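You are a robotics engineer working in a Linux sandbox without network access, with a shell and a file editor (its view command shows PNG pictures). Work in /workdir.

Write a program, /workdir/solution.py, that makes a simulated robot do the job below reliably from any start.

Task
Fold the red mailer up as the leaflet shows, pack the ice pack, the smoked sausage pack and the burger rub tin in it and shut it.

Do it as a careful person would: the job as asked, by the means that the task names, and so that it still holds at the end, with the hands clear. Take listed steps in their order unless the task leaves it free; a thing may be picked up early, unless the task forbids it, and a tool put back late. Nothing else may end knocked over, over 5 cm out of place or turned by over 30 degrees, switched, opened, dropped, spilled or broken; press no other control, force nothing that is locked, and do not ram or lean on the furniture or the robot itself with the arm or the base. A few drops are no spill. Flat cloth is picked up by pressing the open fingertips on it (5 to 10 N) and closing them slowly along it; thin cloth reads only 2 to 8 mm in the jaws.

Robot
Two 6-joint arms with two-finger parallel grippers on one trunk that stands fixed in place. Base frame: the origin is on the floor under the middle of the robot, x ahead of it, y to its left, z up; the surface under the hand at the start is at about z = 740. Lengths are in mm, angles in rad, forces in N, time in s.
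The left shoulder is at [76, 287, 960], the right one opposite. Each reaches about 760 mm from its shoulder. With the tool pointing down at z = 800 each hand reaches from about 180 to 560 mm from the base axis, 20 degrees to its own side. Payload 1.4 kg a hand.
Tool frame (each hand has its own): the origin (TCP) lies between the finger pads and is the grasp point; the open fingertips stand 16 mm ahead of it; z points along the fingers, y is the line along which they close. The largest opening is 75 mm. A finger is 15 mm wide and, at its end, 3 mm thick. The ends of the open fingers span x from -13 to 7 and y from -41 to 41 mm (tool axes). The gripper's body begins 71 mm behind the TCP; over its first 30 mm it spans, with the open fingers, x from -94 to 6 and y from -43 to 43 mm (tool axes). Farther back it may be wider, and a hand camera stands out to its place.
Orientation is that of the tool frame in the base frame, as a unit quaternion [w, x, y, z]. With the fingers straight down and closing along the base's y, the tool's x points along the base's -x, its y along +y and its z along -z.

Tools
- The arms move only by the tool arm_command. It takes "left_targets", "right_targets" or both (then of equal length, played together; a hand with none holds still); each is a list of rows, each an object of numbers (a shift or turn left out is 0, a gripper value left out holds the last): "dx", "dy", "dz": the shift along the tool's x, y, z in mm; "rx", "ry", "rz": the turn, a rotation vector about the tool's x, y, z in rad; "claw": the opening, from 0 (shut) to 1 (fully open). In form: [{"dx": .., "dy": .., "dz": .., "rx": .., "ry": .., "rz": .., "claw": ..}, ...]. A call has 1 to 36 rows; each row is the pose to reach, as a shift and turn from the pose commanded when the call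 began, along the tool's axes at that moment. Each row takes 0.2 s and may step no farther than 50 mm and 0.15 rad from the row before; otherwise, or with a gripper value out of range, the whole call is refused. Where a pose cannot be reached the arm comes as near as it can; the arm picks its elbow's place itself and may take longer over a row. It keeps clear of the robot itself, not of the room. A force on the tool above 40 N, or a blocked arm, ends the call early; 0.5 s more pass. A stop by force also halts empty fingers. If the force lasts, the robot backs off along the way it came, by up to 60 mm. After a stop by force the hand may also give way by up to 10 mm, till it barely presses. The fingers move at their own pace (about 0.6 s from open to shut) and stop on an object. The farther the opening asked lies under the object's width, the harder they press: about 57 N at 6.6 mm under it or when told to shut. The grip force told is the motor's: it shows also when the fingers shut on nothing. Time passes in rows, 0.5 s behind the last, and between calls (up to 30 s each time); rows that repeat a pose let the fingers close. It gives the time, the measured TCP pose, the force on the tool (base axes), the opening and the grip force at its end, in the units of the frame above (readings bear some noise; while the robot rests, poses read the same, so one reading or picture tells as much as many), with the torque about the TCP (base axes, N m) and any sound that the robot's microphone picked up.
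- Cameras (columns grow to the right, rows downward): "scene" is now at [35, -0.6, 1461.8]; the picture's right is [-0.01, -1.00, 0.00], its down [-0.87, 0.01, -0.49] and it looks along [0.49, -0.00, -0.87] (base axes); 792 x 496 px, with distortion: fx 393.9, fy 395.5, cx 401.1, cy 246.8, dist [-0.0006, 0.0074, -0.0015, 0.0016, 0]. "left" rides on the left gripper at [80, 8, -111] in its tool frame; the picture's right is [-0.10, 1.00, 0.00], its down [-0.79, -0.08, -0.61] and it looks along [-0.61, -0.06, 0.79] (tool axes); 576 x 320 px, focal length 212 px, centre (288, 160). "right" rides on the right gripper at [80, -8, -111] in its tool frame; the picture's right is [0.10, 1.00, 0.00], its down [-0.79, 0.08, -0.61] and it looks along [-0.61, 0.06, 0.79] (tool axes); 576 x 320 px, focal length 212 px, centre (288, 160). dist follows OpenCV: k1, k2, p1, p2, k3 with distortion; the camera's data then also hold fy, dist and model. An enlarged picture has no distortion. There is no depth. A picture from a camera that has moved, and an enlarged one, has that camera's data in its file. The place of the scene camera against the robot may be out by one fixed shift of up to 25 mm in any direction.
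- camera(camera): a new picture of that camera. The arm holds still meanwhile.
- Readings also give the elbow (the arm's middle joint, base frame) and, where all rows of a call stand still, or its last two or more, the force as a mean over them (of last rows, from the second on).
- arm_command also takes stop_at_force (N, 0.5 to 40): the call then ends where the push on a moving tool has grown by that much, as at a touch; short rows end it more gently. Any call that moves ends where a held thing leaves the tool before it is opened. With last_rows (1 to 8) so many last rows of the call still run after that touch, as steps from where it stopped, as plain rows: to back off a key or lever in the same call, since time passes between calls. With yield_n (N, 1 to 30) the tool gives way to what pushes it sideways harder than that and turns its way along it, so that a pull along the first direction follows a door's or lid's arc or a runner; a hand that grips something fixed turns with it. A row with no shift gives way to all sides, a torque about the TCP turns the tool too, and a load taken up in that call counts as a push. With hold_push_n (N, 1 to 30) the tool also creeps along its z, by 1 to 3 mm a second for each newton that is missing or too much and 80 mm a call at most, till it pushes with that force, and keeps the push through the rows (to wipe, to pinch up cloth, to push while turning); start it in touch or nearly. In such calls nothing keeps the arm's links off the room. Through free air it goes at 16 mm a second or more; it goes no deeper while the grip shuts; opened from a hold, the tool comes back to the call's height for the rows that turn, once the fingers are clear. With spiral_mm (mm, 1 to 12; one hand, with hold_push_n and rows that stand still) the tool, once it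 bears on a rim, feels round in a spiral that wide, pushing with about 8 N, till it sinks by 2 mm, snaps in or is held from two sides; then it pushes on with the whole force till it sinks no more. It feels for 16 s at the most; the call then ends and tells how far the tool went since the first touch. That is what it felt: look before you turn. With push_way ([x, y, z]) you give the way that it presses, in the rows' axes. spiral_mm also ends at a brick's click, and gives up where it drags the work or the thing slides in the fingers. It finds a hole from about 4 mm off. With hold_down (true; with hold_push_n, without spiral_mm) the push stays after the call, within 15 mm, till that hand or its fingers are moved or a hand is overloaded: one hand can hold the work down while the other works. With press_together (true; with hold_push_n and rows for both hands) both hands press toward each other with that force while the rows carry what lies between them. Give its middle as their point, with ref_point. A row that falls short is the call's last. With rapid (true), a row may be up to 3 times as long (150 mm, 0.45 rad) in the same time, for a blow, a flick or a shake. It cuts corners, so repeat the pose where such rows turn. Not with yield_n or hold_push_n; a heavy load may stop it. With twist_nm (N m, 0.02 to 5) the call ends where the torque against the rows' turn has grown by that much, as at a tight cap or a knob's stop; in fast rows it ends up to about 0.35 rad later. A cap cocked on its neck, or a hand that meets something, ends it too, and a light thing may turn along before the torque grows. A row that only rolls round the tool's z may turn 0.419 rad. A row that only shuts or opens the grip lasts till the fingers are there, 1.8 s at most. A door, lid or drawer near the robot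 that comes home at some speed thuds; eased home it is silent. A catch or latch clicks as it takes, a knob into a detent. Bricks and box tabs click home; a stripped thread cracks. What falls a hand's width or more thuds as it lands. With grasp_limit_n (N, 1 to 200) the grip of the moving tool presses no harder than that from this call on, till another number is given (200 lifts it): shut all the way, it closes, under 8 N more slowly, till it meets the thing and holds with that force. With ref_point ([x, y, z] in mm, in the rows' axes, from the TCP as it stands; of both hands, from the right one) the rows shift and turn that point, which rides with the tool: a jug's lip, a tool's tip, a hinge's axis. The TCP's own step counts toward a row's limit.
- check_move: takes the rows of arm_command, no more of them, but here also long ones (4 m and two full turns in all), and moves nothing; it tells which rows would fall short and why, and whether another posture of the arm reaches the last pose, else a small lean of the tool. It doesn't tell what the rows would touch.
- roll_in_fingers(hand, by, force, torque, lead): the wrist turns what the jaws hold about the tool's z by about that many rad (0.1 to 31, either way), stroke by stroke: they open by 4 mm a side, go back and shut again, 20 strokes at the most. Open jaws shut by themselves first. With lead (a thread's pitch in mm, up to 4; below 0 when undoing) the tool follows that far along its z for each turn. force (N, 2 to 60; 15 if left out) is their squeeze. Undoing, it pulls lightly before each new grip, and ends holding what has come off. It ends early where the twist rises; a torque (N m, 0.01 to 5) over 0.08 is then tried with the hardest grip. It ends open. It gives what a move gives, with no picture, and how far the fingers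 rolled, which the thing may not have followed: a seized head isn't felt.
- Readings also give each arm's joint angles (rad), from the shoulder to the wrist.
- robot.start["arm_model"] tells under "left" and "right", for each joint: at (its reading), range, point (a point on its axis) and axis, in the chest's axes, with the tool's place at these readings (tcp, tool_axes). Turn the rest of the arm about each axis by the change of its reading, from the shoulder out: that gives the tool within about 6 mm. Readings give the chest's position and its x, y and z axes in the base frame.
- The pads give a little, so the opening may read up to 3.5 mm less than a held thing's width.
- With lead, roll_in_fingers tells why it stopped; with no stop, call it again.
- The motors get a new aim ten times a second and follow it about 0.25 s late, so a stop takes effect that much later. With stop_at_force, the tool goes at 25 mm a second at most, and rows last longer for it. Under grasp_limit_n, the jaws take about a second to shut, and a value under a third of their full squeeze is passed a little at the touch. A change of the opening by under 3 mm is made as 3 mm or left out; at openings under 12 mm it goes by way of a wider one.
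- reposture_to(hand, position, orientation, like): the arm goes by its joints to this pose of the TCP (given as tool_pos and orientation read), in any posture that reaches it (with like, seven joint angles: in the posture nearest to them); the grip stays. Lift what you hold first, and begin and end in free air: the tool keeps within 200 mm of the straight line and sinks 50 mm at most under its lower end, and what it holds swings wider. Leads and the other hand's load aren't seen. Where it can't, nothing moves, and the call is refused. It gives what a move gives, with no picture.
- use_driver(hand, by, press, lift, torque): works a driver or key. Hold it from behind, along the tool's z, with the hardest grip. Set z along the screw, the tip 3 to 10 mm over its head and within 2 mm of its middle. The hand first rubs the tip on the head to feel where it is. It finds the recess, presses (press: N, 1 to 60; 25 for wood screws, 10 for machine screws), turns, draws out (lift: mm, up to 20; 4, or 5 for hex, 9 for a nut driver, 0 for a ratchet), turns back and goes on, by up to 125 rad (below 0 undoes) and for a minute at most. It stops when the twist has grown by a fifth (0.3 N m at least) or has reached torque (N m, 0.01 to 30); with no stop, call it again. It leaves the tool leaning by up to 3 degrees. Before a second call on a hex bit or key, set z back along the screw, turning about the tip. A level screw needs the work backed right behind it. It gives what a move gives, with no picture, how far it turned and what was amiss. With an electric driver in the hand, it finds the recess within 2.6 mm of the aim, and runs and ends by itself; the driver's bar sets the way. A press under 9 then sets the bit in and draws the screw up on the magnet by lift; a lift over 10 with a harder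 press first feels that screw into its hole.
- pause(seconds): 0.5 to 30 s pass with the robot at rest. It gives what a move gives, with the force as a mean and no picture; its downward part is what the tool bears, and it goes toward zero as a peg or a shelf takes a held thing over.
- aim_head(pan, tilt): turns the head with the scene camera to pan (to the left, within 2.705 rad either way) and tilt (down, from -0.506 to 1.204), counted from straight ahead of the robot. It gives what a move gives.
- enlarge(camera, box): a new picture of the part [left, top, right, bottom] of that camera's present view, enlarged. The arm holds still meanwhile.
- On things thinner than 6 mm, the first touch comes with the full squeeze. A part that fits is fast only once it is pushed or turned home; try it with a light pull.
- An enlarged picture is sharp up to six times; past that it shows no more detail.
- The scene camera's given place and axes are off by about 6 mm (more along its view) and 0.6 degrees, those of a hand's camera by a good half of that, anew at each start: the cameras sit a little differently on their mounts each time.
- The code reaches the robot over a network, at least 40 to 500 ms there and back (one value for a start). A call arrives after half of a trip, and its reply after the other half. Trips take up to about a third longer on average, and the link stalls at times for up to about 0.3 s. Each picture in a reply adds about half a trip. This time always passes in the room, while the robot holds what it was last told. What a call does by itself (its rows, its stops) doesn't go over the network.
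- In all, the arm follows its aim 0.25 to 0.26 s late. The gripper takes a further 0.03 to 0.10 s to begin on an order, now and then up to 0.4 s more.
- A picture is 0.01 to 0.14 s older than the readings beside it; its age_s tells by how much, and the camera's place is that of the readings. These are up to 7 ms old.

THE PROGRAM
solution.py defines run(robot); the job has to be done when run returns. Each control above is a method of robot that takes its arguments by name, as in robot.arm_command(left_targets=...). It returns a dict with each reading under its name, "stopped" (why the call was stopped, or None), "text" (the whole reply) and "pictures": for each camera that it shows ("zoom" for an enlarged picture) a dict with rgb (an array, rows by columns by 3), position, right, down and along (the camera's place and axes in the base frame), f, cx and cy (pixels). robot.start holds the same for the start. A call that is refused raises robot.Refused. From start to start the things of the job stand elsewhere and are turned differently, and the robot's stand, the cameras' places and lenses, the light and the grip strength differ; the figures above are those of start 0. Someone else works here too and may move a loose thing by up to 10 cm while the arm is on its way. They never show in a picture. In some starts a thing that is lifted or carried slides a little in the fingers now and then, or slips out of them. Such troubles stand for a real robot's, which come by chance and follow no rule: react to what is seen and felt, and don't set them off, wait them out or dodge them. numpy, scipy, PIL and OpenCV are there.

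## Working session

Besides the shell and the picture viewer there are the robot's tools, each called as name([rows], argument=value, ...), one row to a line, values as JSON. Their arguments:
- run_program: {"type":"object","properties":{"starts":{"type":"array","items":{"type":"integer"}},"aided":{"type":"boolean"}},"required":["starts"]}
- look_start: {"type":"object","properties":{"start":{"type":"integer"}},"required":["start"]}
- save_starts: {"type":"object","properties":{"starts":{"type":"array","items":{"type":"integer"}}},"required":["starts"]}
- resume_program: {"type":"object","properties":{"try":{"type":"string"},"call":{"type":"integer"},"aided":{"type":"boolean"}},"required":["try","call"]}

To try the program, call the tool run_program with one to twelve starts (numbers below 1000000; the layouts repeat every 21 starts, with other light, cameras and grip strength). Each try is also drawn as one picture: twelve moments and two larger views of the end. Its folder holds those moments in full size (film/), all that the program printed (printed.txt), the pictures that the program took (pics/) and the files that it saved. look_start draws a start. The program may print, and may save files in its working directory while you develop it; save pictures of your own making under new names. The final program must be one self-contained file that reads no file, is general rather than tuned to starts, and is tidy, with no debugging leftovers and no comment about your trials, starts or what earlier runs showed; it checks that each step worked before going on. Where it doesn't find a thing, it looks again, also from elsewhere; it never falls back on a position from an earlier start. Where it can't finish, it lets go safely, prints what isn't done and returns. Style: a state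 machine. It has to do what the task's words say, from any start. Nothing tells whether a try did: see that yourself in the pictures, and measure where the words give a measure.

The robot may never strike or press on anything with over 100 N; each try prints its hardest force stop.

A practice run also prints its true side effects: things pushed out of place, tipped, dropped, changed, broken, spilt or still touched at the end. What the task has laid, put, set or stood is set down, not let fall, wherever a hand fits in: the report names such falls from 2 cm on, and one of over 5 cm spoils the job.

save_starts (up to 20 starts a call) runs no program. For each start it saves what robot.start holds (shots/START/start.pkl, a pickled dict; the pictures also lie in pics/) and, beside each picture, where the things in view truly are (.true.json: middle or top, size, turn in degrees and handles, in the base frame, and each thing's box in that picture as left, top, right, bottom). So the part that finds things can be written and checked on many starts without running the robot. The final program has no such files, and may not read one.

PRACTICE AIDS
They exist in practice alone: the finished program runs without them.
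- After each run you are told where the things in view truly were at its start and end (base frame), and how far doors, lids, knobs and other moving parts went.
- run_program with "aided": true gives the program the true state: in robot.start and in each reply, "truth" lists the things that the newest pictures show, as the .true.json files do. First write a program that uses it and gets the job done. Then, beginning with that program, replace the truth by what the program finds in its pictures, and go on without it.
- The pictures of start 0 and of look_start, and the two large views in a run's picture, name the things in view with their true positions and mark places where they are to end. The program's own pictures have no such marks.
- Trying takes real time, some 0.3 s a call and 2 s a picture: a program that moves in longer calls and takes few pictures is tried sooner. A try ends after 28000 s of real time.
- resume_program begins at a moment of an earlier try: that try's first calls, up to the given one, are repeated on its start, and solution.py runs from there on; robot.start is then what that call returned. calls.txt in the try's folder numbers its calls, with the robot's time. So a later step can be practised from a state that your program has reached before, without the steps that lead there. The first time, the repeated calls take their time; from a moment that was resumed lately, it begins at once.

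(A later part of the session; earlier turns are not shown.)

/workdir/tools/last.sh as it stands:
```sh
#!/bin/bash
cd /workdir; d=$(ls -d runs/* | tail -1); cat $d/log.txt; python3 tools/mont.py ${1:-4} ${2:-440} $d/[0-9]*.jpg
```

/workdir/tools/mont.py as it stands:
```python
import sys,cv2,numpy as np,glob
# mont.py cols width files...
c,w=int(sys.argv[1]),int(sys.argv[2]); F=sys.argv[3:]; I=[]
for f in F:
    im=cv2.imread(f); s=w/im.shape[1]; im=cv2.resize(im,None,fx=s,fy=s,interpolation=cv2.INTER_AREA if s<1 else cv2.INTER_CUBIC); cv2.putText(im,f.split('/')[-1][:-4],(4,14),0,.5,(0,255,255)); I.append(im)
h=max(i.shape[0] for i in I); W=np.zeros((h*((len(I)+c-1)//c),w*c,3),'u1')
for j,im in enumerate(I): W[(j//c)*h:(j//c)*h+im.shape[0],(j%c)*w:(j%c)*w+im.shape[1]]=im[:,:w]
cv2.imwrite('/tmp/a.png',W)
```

```bash
cd /workdir; tools/last.sh 6 300
```

```text
105 look | Fwall=71 box [381.0, 25.0, 742.0] 3 tilt 0
108 look | Fwall=71 box [388.0, 24.0, 743.0] -1 tilt 0
111 look | Fwall=71 box [388.0, 25.0, 743.0] -1 tilt 0
114 pitch tip [-82.8  48.9 109.6] goal [-81.9  46.7 113.8] F [ 0.3  0.5 -1.9] w 3/28 | Fwall=57 box [387.0, 30.0, 797.0] -1 tilt 10
119 pre tip [ 131.3 -188.2   12.7] goal [ 130. -185.    8.] F [-3.6  0.1  3. ] w 0/43 | Fwall=57 box [387.0, 30.0, 797.0] -1 tilt 10
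122 under tip [157.  -86.4  31.3] goal [156.2 -80.   39.9] F [ 5.4  0.6 -2.8] w 0/42 | Fwall=61 RLwing=2 box [391.0, 44.0, 802.0] 2 tilt 6
129 open | Fwall=66 LOwall=1 LWtop=1 RBear=-1 RLwing=2 box [393.0, 44.0, 757.0] 2 tilt 7
134 held tip [-3.5 18.1  2.8] goal [-6.9 15.   5.2] F [-5.8  1.5 26.4] w 75/0 | Fwall=66 RLwing=1 box [396.0, 46.0, 741.0] 4 tilt 0
    back tip [ 97.2 -74.4  89.2] goal [111.5 -80.   87.2] lag -13.7 f 3.5 soft 4.2 F [-5.5 -0.2  0.8]
    back tip [ 54.6 -80.6  95.9] goal [ 60.8 -80.  100.3] lag -6.5 f 1.9 soft 4.5 F [ 6.2  0.4 -2.1]
    back tip [ 22.2 -81.2  87. ] goal [ 30.2 -80.   95.2] lag -10.5 f 2.1 soft 4.9 F [ 2.7 -0.4 -1.2]
141 a110 tip [ 22.2 -81.2  87. ] goal [ 30.2 -80.   95.2] F [ 2.7 -0.4 -1.2] w 0/43 | Fwall=66 LWtop=1 box [396.0, 46.0, 741.0] 4 tilt 0
144 look | Fwall=66 RLwing=1 box [396.0, 46.0, 741.0] 4 tilt 0
== checkpoint 4 call 144 t 169.7
    ear tip [ 87.5 -93.4  46.8] goal [  96.4 -107.    42.1] lag -13.6 f 4.0 soft 3.6 F [ 2.7  0.5 -1.8]
    ear tip [ 87.8 -77.1  29.8] goal [ 96.4 -82.5  35.7] lag -7.8 f 2.1 soft 3.0 F [ 2.3  1.4 -1.5]
153 ear tip [ 87.8 -77.1  29.8] goal [ 96.4 -82.5  35.7] F [ 2.3  1.4 -1.5] w 0/44 | Fwall=66 RLwing=1 box [397.0, 47.0, 741.0] 4 tilt 0
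    ear tip [ -41.5 -103.6   50.5] goal [ -39.8 -112.    44.2] lag -8.4 f 4.0 soft 3.6 F [-1.9 -1.   2.7]
    ear tip [-49.3 -83.7  46. ] goal [-43.1 -86.6  42.8] lag -4.9 f 2.8 soft 3.6 F [ 0.9 -0.4  1.1]
162 ear tip [-49.3 -83.7  46. ] goal [-43.1 -86.6  42.8] F [ 0.9 -0.4  1.1] w 0/43 | Fwall=60 LWtop=1 RFear=122 box [397.0, 47.0, 741.0] 4 tilt 0
165 ears tip [ -50.3 -196.1   91.5] goal [ -49.2 -196.3   95.1] F [-0.2  0.5 -2. ] w 0/43 | Fwall=60 LWtop=1 RFear=64 box [397.0, 47.0, 741.0] 4 tilt 0
174 look | LWtop=1 RFear=64 box [397.0, 47.0, 742.0] 4 tilt 0
== checkpoint 5 call 174 t 205.9
    ear tip [89.5 94.3 46.3] goal [ 96.5 107.   42. ] lag -12.7 f 4.0 soft 2.9 F [ 2.9 -0.1 -2.4]
    ear tip [89.5 78.4 32.4] goal [96.5 82.5 35.6] lag -5.2 f 2.1 soft 2.3 F [ 3.3  0.7 -3.4]
187 ear tip [89.5 78.4 32.4] goal [96.5 82.5 35.6] F [ 3.3  0.7 -3.4] w 0/42 | Fwall=60 LWtop=1 RFear=64 box [398.0, 47.0, 741.0] 4 tilt 0
    ear tip [-47.7 106.4  49.8] goal [-45.  112.   46.9] lag -5.6 f 4.0 soft 3.2 F [ 0.1  1.4 -0.6]
    ear tip [-55.7  84.1  47.3] goal [-48.1  86.6  45.1] lag -5.2 f 3.4 soft 2.8 F [ 3.1  1.9 -1. ]
196 ear tip [-55.7  84.1  47.3] goal [-48.1  86.6  45.1] F [ 3.1  1.9 -1. ] w 0/42 | Fwall=57 LFear=128 LWtop=1 RFear=64 box [398.0, 46.0, 741.0] 4 tilt 0
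199 ears tip [-56.5 195.   94.9] goal [-53.9 196.3  96.8] F [ 1.8 -0.7 -1.3] w 0/41 | Fwall=57 LFear=67 LWtop=1 RFear=64 box [398.0, 46.0, 741.0] 4 tilt 0
202 look | Fwall=57 LFear=67 RFear=64 box [398.0, 46.0, 741.0] 4 tilt 0
== checkpoint 6 call 202 t 245.6
```

View /tmp/a.png

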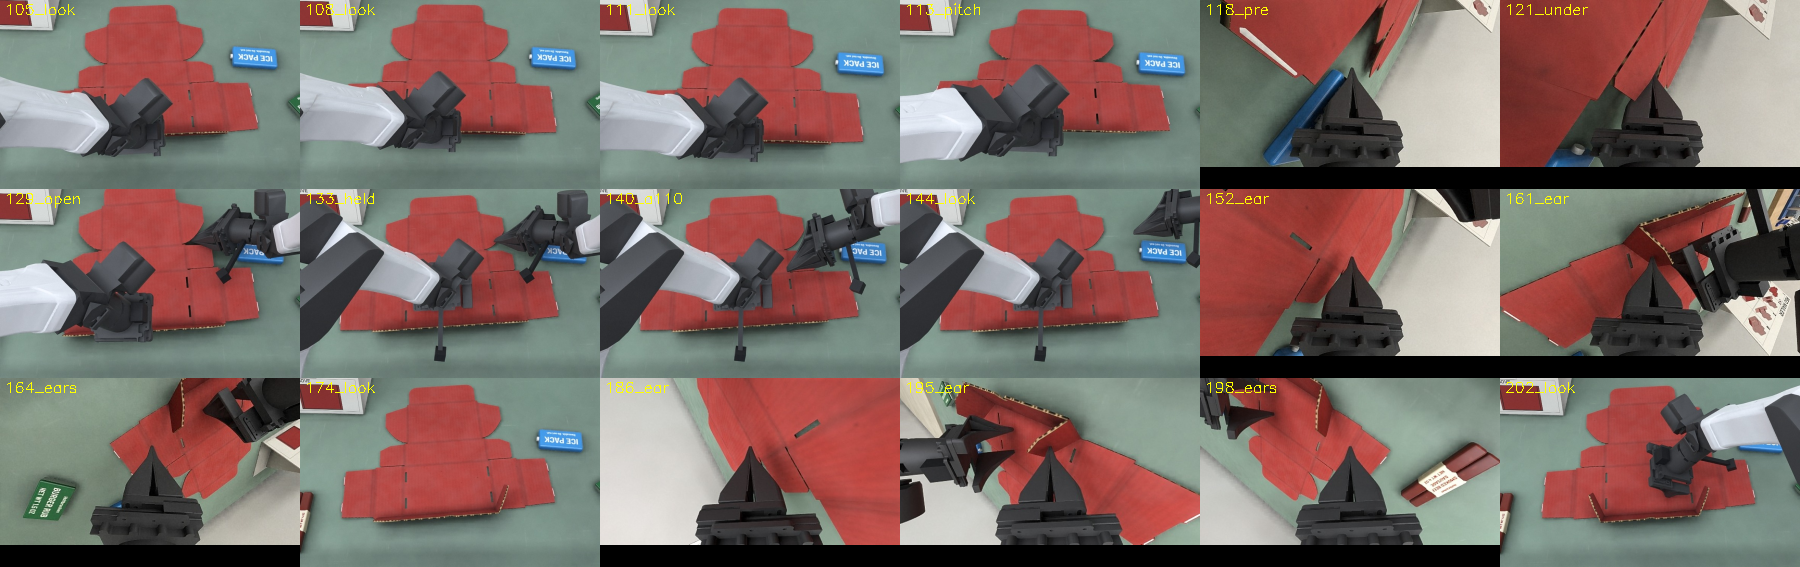

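```bash
cd /workdir; ls; wc -l src/* dev/*
```

```text
__pycache__
dev
pics
runs
shots
solution.py
src
start0
tools
   87 src/a_math.py
  121 src/b_arm.py
  166 src/c_view.py
  117 src/d_body.py
   38 dev/base.py
   22 dev/bot0.py
   15 dev/coll.py
   51 dev/dry.py
   45 dev/e1.py
   12 dev/e10.py
   11 dev/e11.py
   21 dev/e12.py
   26 dev/e13.py
   21 dev/e2.py
   29 dev/e3.py
    4 dev/e4.py
   35 dev/e5.py
   21 dev/e6.py
   17 dev/e7.py
   21 dev/e8.py
   29 dev/e9.py
   42 dev/flat.py
   27 dev/harness.py
   21 dev/mk12.py
    6 dev/off.py
   16 dev/q0.py
   16 dev/q12.py
   16 dev/q5.py
   55 dev/s1.py
   68 dev/s2.py
   88 dev/s3.py
  132 dev/s4.py
   48 dev/x.py
 1444 total
```

```bash
cd /workdir; cat dev/s4.py; cat dev/x.py; cat tools/mk.sh tools/last.sh
```

```text
UP=vec(0,0,1); U=vec(1,0,0); V=vec(0,1,0)
OTHER={'left':'right','right':'left'}
def ang(x,name,default=0):
    return x.r.T.get(name,{}).get('now',default) if not hasattr(x,'dry') else default
def home(x,*hs):
    x.b.move(45,**{h:[x.b.goal[h].pose.shifted(0,SIDE[h]*40,50),park(h)] for h in hs})
def hold(x,h,p,R,w,F=22,at=(6,0,16),high=130,side=(0,0,0)):
    x.b.move(40,**{h:[x.T(vec(*p)+[0,0,high],R,at,w),x.T(vec(*p)+[0,0,12],R,at)]})
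    x.b.move(8,rest=1,**{h:[x.T(vec(*p)+[0,0,2],R,at),x.T(vec(*p)+[0,0,2],R,at,F=vec(0,0,-F)+side)]})
def unhold(x,h,up=(0,0,110)):
    g=x.b.goal[h].pose; x.b.move(10,**{h:[g,g.shifted(0,0,8)]}); x.b.move(30,**{h:g.shifted(x.box.R@up)})
def sweep(x,h,legs,step=12,gain=1.,tag='sw',most=2.,fin=3):
    """legs: lists of (p,R,at,w,F); the forces are scaled by what the lag shows"""
    b=x.b
    for k,leg in enumerate(legs+[legs[-1][-1:]]*fin):
        b.move(step,**{h:[x.T(p,R,at,w,vec(*F)*gain) for p,R,at,w,F in leg]})
        p,R,at,w,F=leg[-1]; d=x.box.R@unit(F); lag=(x.box(p)-b.pose(h)(at))@d
        J=b.arm[h].jacobian(b.joints(h),b.pose(h)(at))[1][:3]; soft=((d@J)**2/Arm.STIFFNESS).sum()
        say('   ',tag,'tip',x.tip(h,at),'goal',vec(*p),'lag %.1f f %.1f soft %.1f'%(lag,gain*np.linalg.norm(F),soft),'F',x.box.R.T@b.reading[h+'_wrist_force'])
        if k>=len(legs)-1 and lag<1.5: break
        gain=np.clip(gain+.8*lag/soft/np.linalg.norm(F),.4,most)
    return gain
class Flap:
    def __init__(s,H,out,L,R0):
        s.H,s.out,s.L,s.R0=vec(*H),vec(*out),L,R0; s.axis=np.cross(out,UP); s.sy=-np.sign(R0[:,1]@out)
    def R(s,t): return expm(s.axis*np.radians(t))@s.R0
    def way(s,a): return s.out*cosd(a)+UP*sind(a)
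    def at(s,a,r=None): return s.H+UP*1.3+s.way(a)*(s.L if r is None else r)
    def inner(s,w,d=0): return vec(0,s.sy*w/2,16-d)
    def outer(s,w,d=0): return vec(0,-s.sy*w/2,16-d)
def stroke(x,h,f,a0,top,press=20,grip=12,t0=-2):
    b,T=x.b,x.T; out=f.out
    at=f.inner(75); mid=f.inner(8); p=f.H+out*min(-3,f.L*cosd(a0)+4-75)+UP*2.3
    b.move(40,**{h:([T(p+UP*90,f.R(t0),at,75)] if x.tip(h,at)[2]>70 else [])+[T(p+UP*(9+f.L*sind(a0)),f.R(t0),at,75)]}); b.settle(**{h:b.goal[h].pose})
    b.move(8,**{h:[T(p,f.R(t0),at),T(p,f.R(t0),at,F=-UP*9,fat=mid)]})
    w=f.L*cosd(a0)-1
    b.move(6,rest=3,grasp_limit_n=7,**{h:T(p,f.R(t0),f.inner(75*.5+w*.5),30,F=-UP*9,fat=mid)}); w=b.width(h); at=f.inner(w); p=x.tip(h,at); say('  shut',w,p)
    F=-UP*press-out*grip*.4
    b.move(6,**{h:T(p,f.R(t0),at,30,F=-UP*press,fat=mid)})
    b.move(6,rest=2,grasp_limit_n=grip,**{h:T(p,f.R(t0),at,26,F=-UP*press-out*grip*.2,fat=mid)})
    b.move(10,rest=15,**{h:[T(p,f.R(3),at,F=F),T(p,f.R(top+2),at,F=F)]}); x.rep('top',h,at)
    b.move(10,rest=2,**{h:[T(p,f.R(top+2),at,75,F=F),T(p,f.R(top),at,75,F=-UP*3)]})
    at=f.inner(75); b.move(20,**{h:[T(p+UP*25,f.R(top*.9),at),T(p+UP*60+out*5,f.R(5),at)]}); x.see(h)
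def grab(x,h,f,a,t,most=24,grip=15):
    b,T=x.b,x.T; R=f.R(t); d=min(most,(f.at(a)[2]-5)/cosd(t)); w=lambda c: 3+d/np.tan(np.radians(c-t)); w0=w(a)+16; n=f.way(t)
    b.move(30,**{h:[T(f.at(a)+n*5-R[:,2]*(d+20),R,f.outer(w0,d),w0)]}); b.settle(**{h:b.goal[h].pose})
    b.move(10,**{h:[T(f.at(a)+n*5,R,f.outer(w0,d),w0),T(f.at(a),R,f.outer(w0,d),w0)]}); x.rep('in',h,f.outer(w0,d))
    b.move(10,rest=1,grasp_limit_n=grip,**{h:T(f.at(a),R,f.outer(w(a),d),0)}); x.rep('jam',h,f.outer(w(a),d))
    b.move(10,rest=2,grasp_limit_n=30,**{h:[T(f.at(c),R,f.outer(w(c),d),0,-UP*2) for c in np.linspace(a,90+t,7)[1:]]}); x.rep('grab',h)
    return f.L-d
def gripped(x,f,a,r,w=0,F=(0,0,0),lift=0): return x.T(f.at(a,r)+UP*lift,f.R(a-90),(0,0,16),w,F)
def see(x,h):
    if hasattr(x,'dry'): return x.rep('see')
    save('%03d_see'%x.r.n,x.b.hand_view(h)); m=x.r.new.get('red mailer')
    if m: x.box=x.box0*x.true0.inv()*x.truebox()
    say(x.r.n,'see',x.r.angles())
X.see=see
FRONT=Flap((-66.5,50,0),-U,67.6,rz(-90)@DOWN)
def s_none(x): pass
def s_strokes(x):
    for k in range(2): stroke(x,'left',FRONT,ang(x,'front wall',10*k),36)
def s_grab(x):
    f=Flap((-66.5,50,0),-U,67.6,rx(-15)@rz(-90)@DOWN); b=x.b
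    r=grab(x,'left',f,ang(x,'front wall',20),-15)
    b.move(12,rest=30,left=[gripped(x,f,a,r,F=-UP*5) for a in (80,90,100,118)]); x.rep('turn')
    b.move(12,rest=1,left=[gripped(x,f,a,r,F=-UP*1) for a in (100,85,72)]); x.rep('back',pic=None)
def about(x,f,pose,turn):
    H=x.box(f.H+UP*1.3); R=expm(x.box.R@f.axis*np.radians(turn)); return Pose(H+R@(pose.p-H),R@pose.R)
def holdA(x,h,F=28): hold(x,h,(-12,SIDE[h]*15,0),ry(-32)@DOWN,75,F,high=95,side=(7,0,0))
def holdB(x,h,F=25): s=SIDE[h]; hold(x,h,(-3,s*45,0),rx(-s*33)@rz(-s*90)@DOWN,55,F,high=95)
WORK=Pose([386,10,740],rz(0))
def s_back(x):
    b,T=x.b,x.T; f=FRONT
    for k in range(2):
        x.look(); G=x.box.inv()*b.pose('left') if k==0 else G
        g=WORK*G if k==0 else WORK*x.box.inv()*b.goal['left'].pose
        b.move(15,rest=1,left=g.shifted(0,0,1-k))
        if hasattr(x,'dry'): x.box=WORK
    x.look(); g=b.goal['left'].pose
    b.move(20,rest=1,left=about(x,f,g,-5).shifted(0,0,70)); x.rep('pitch',pic='scene')
    b.move(40,rest=3,right=Goal(park('right'),0))
    at=(6,0,16); Ra=lambda a: rz(-32*np.clip((88-a)/55,0,1))@rx(np.interp(a,[0,28],[55,63]))@DOWN; s=100
    P=lambda a,v=-80,f=None: ([66.5+s*cosd(a)+3*sind(a),v,s*sind(a)-8*cosd(a)],Ra(a),at,0,vec(-sind(a),0,cosd(a))*(1+a/26 if f is None else f))
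    b.move(40,right=[T([120,-230,110],Ra(0),at,0),T([130,-185,8],Ra(0),at,0)]); x.rep('pre','right',at)
    b.move(20,right=[T([160,-125,7],Ra(0),at,0),T(*P(28,f=.3))]); x.rep('under','right',at)
    g=about(x,f,g,4); b.move(15,left=g.shifted(0,0,2)); b.move(15,rest=2,left=Goal(g,30)); b.move(30,left=g.shifted(-g.R[:,2]*60)); x.look('open')
    holdA(x,'left'); x.rep('held',pic='scene')
    sweep(x,'right',[[P(a) for a in (35,50,65)],[P(a) for a in (80,95)],[P(113)]],15,tag='back',most=3.5,fin=5); x.rep('a110','right',at,'scene')
    b.move(15,right=[T(*P(90,f=2)),T(*P(65,-100,0)),T(*P(60,-200,0))]); x.look()
def ears(x,h):
    b,T=x.b,x.T; s=SIDE[h]; r=42; z=30
    b.move(40,rest=4,**{h:Goal(b.goal[h].pose,0)})
    for e,name in ((1,'back wall'),(-1,'front wall')):
        wall=ang(x,name,65); W=ry(e*(90-wall))
        at=(6 if e>0 else 0,0,16)
        Ra=lambda a: rz(s*.4*min(a,110))@rx(-s*54)@DOWN if e>0 else rx(-s*(12+.2*a))@rz(s*(50-.3*a))@DOWN
        way=lambda a: W@vec(-e*sind(a),s*cosd(a),0); nrm=lambda a: W@vec(-e*cosd(a),-s*sind(a),0)
        P=lambda a,k=1,g=0: (vec(e*66.5,s*105,0)+W@UP*z+r*way(a)-((2 if e>0 else 7)+g)*nrm(a),Ra(a),at,0,k*(.8+a/28)*nrm(a))
        p=P(0,0,14); b.move(40,**{h:[T(p[0]+([0,s*55,45] if e>0 else [0,s*10,50]),*p[1:]),T(*p)]})
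        sweep(x,h,[[P(a) for a in (10,30,50,70,90)],[P(125)]],15,tag='ear'); x.rep('ear',h,at)
        p=P(65,0,8); b.move(25,**{h:[T(*P(95,.4)),T(*p),T(p[0]+[0,s*60,55],*p[1:])]})
    x.rep('ears',h,at)
def s_ears1(x):
    ears(x,'right'); home(x,'right'); unhold(x,'left',(-40,10,110)); home(x,'left'); x.look()
def s_ears2(x):
    holdB(x,'right'); ears(x,'left'); home(x,'left'); x.look()
def chain(s,al,be,r,u):
    q=vec(108.2,1.3)+68*vec(cosd(al),sind(al))+6.9*vec(cosd((al+be)/2),sind((al+be)/2))+r*vec(cosd(be),sind(be)); return vec(u,s*q[0],q[1])
def side_lift(x,h):
    b,T=x.b,x.T; s=SIDE[h]; u=-12; name=h+' inner wall'
    f=Flap((u,s*183.1,0),V*s,65.7,DOWN); stroke(x,h,f,0,42,16,9)
    a=ang(x,name,22)+ang(x,h+' wall top',0); f=Flap((u,s*183.1,0),V*s,65.7,ry(-15)@DOWN); r=grab(x,h,f,a,a-48)
    C=lambda al,be,F: (chain(s,al,be,r,u),f.R(be-90),(0,0,16),0,F)
    b.move(12,rest=20,**{h:[T(*C(0,be,-UP*3)) for be in (80,100,122)]}); x.rep('bent',h)
    nrm=lambda al: vec(0,-s*sind(al),cosd(al))
    sweep(x,h,[[C(al,min(122,140-al*.4),nrm(al)*(.5+al/12)) for al in leg] for leg in ((15,30,45),(60,75),(88,))],12,tag='swing',fin=3); x.rep('swung',h)
    b.move(12,rest=15,**{h:T(*C(88,105,nrm(88)*7))})
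    b.move(12,**{h:[T(*C(al,110,nrm(al)*(al-55)/6)) for al in (75,55)]}); g=b.goal[h].pose
    b.move(12,rest=3,**{h:Goal(g,50)}); b.move(25,**{h:Goal(g.shifted(-g.R[:,2]*45),75)}); x.see(h); x.look()
def side_roll(x,h):
    b,T=x.b,x.T; s=SIDE[h]; u=-12; f=Flap((u,s*183.1,0),V*s,65.7,ry(-15)@DOWN); r=48
    al=ang(x,h+' outer wall',53); be=al+ang(x,h+' wall top',30)+ang(x,h+' inner wall',35); at=f.inner(75)+[0,f.sy*2,0]
    nrm=lambda a: vec(0,-s*sind(a),cosd(a))
    P=lambda al,be,F,g=0: (chain(s,al,be,r,u)-nrm(be)*(2+g),f.R(0),at,75,F)
    p=P(al,be,UP*0,12); b.move(25,**{h:[T(p[0]+UP*35+V*s*10,*p[1:]),T(*p)]}); x.rep('pre',h,at)
    for al,be,F in ((68,150,2.5),(78,175,4),(82,200,5),(84,215,6)):
        b.move(10,rest=1,**{h:T(*P(al,be,nrm(be)*F-V*s*1.5))}); x.rep('roll',h,at)
    for w,z,F in ((45,28,5),(30,22,8),(18,18,8),(0,18,8)):
        b.move(8,rest=5,grasp_limit_n=40,**{h:T(vec(u,s*111,z),f.R(0),f.outer(max(w,11)),w,-V*s*F-UP*4)}); x.rep('squeeze',h)
    b.move(8,rest=3,**{h:T(vec(u,s*105,18),f.R(0),w=45)}); b.move(20,**{h:T(vec(u,s*105,110),f.R(0))}); x.see(h); home(x,h); x.look()
STAGES=[s_none,s_strokes,s_grab,s_back,s_ears1,s_ears2,lambda x:side_lift(x,'left'),lambda x:side_roll(x,'left')]

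import base64, zlib
def plain(o):
    if isinstance(o,dict): return {k:plain(v) for k,v in o.items() if k not in('robot','r','pictures','truth')}
    if isinstance(o,(list,tuple)): return type(o)(plain(v) for v in o)
    if isinstance(o,View): return {'__c':'View',**plain(dict(o.__dict__,rgb=np.zeros_like(o.rgb) if o.rgb is not None else None))}
    if type(o).__name__ in globals() and hasattr(o,'__dict__'): return {'__c':type(o).__name__,**plain(o.__dict__)}
    return o
def unplain(o):
    if isinstance(o,dict):
        d={k:unplain(v) for k,v in o.items() if k!='__c'}
        if '__c' not in o: return d
        c=globals()[o['__c']]; r=c.__new__(c); r.__dict__.update(d); return r
    if isinstance(o,(list,tuple)): return type(o)(unplain(v) for v in o)
    return o
class X:
    def __init__(s,robot):
        s.r=Spy(robot); s.b=Body(s.r); s.box=quick(s.b); s.box0=s.box; s.true0=s.truebox(); s.stage=0
    def truebox(s):
        m=s.r.new['red mailer']; return Pose([*m['centre'][:2],740],rz(m['yaw']+90))
    def look(s,tag='look'):
        v=s.b.scene(s.box([[-150,-260,0],[-150,260,0],[200,260,0],[200,-260,0],[70,0,270]])); save('%03d_%s'%(s.r.n,tag),v)
        pickle.dump((plain(v.pose),v.f,v.centre,plain(s.box),s.r.new),open('%03d_%s.pkl'%(s.r.n,tag),'wb'))
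        if 'red mailer' in s.r.new: s.box=s.box0*s.true0.inv()*s.truebox()
        say(s.r.n,tag,'|',s.r.angles())
    def T(s,p,R,at=(0,0,16),w=None,F=(0,0,0),fat=None): return Goal(s.box*tool(p,R,at),w,s.box.R@np.array(F,float),at if fat is None else fat)
    def tip(s,h,at): return s.box.inv()(s.b.pose(h)(at))
    def rep(s,tag,h='left',at=(0,0,16),pic='same'):
        b=s.b; box=s.box
        if pic=='scene': save('%03d_%s'%(s.r.n,tag),b.scene(box([[-150,-260,0],[-150,260,0],[200,260,0],[200,-260,0],[70,0,270]])))
        elif pic: save('%03d_%s'%(s.r.n,tag),b.hand_view(h if pic=='same' else pic))
        say(s.r.n,tag,'tip',s.tip(h,at),'goal',box.inv()(b.goal[h].pose(at)),'F',box.R.T@b.reading[h+'_wrist_force'],'w %.0f/%.0f'%(b.width(h),b.reading[h+'_grasp_force']),'|',s.r.angles() if pic else '')
QLOG=[]
_send=Body.send
def send(s,rows,o):
    before={h:s.joints(h) for h in rows}; r=_send(s,rows,o)
    for h,p in rows.items(): QLOG.append((h,np.array([q for _,q,_ in p]),before[h],s.joints(h),p[-1][2].wrench,s.reading[h+'_wrist_force'],s.reading[h+'_torque'],s.width(h),s.reading[h+'_grasp_force']))
    pickle.dump(QLOG,open('qlog.pk','wb')); return r
Body.send=send
def run(robot):
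    try:
        if RESUME:
            d=pickle.loads(zlib.decompress(base64.b64decode(RESUME))); x=unplain(d['x']); x.r=x.b.robot=Spy(robot); x.r.n=d['n']; x.r.T=d['T']
        else: x=X(robot)
        while x.stage<len(STAGES):
            STAGES[x.stage](x); x.stage+=1
            pickle.dump({'x':plain(x),'n':x.r.n,'T':x.r.T},open('ck%d.pk'%x.stage,'wb')); say('== checkpoint',x.stage,'call',x.r.n,'t',x.r.clock)
    except Exception: say([l.strip() for l in traceback.format_exc().split('\n') if 'line' in l][1:3],traceback.format_exc().split('\n')[-2][:400])
#!/bin/bash
# mk.sh [-r RUN STAGE] files...
cd /workdir; R="RESUME=None"
if [ "$1" = -r ]; then R=$(python3 -c "
import glob,base64,zlib,pickle,sys
f=glob.glob('runs/%03d_*/ck$3.pk'%$2)[0]; d=open(f,'rb').read(); print(f,'call',pickle.loads(d)['n'],file=sys.stderr); print('RESUME=',repr(base64.b64encode(zlib.compress(d))))"); shift 3; fi
(cat src/[a-d]_*.py dev/harness.py dev/e3.py dev/x.py "$@"; echo "$R") > solution.py; python3 -m py_compile solution.py
#!/bin/bash
cd /workdir; d=$(ls -d runs/* | tail -1); cat $d/log.txt; python3 tools/mont.py ${1:-4} ${2:-440} $d/[0-9]*.jpg
```

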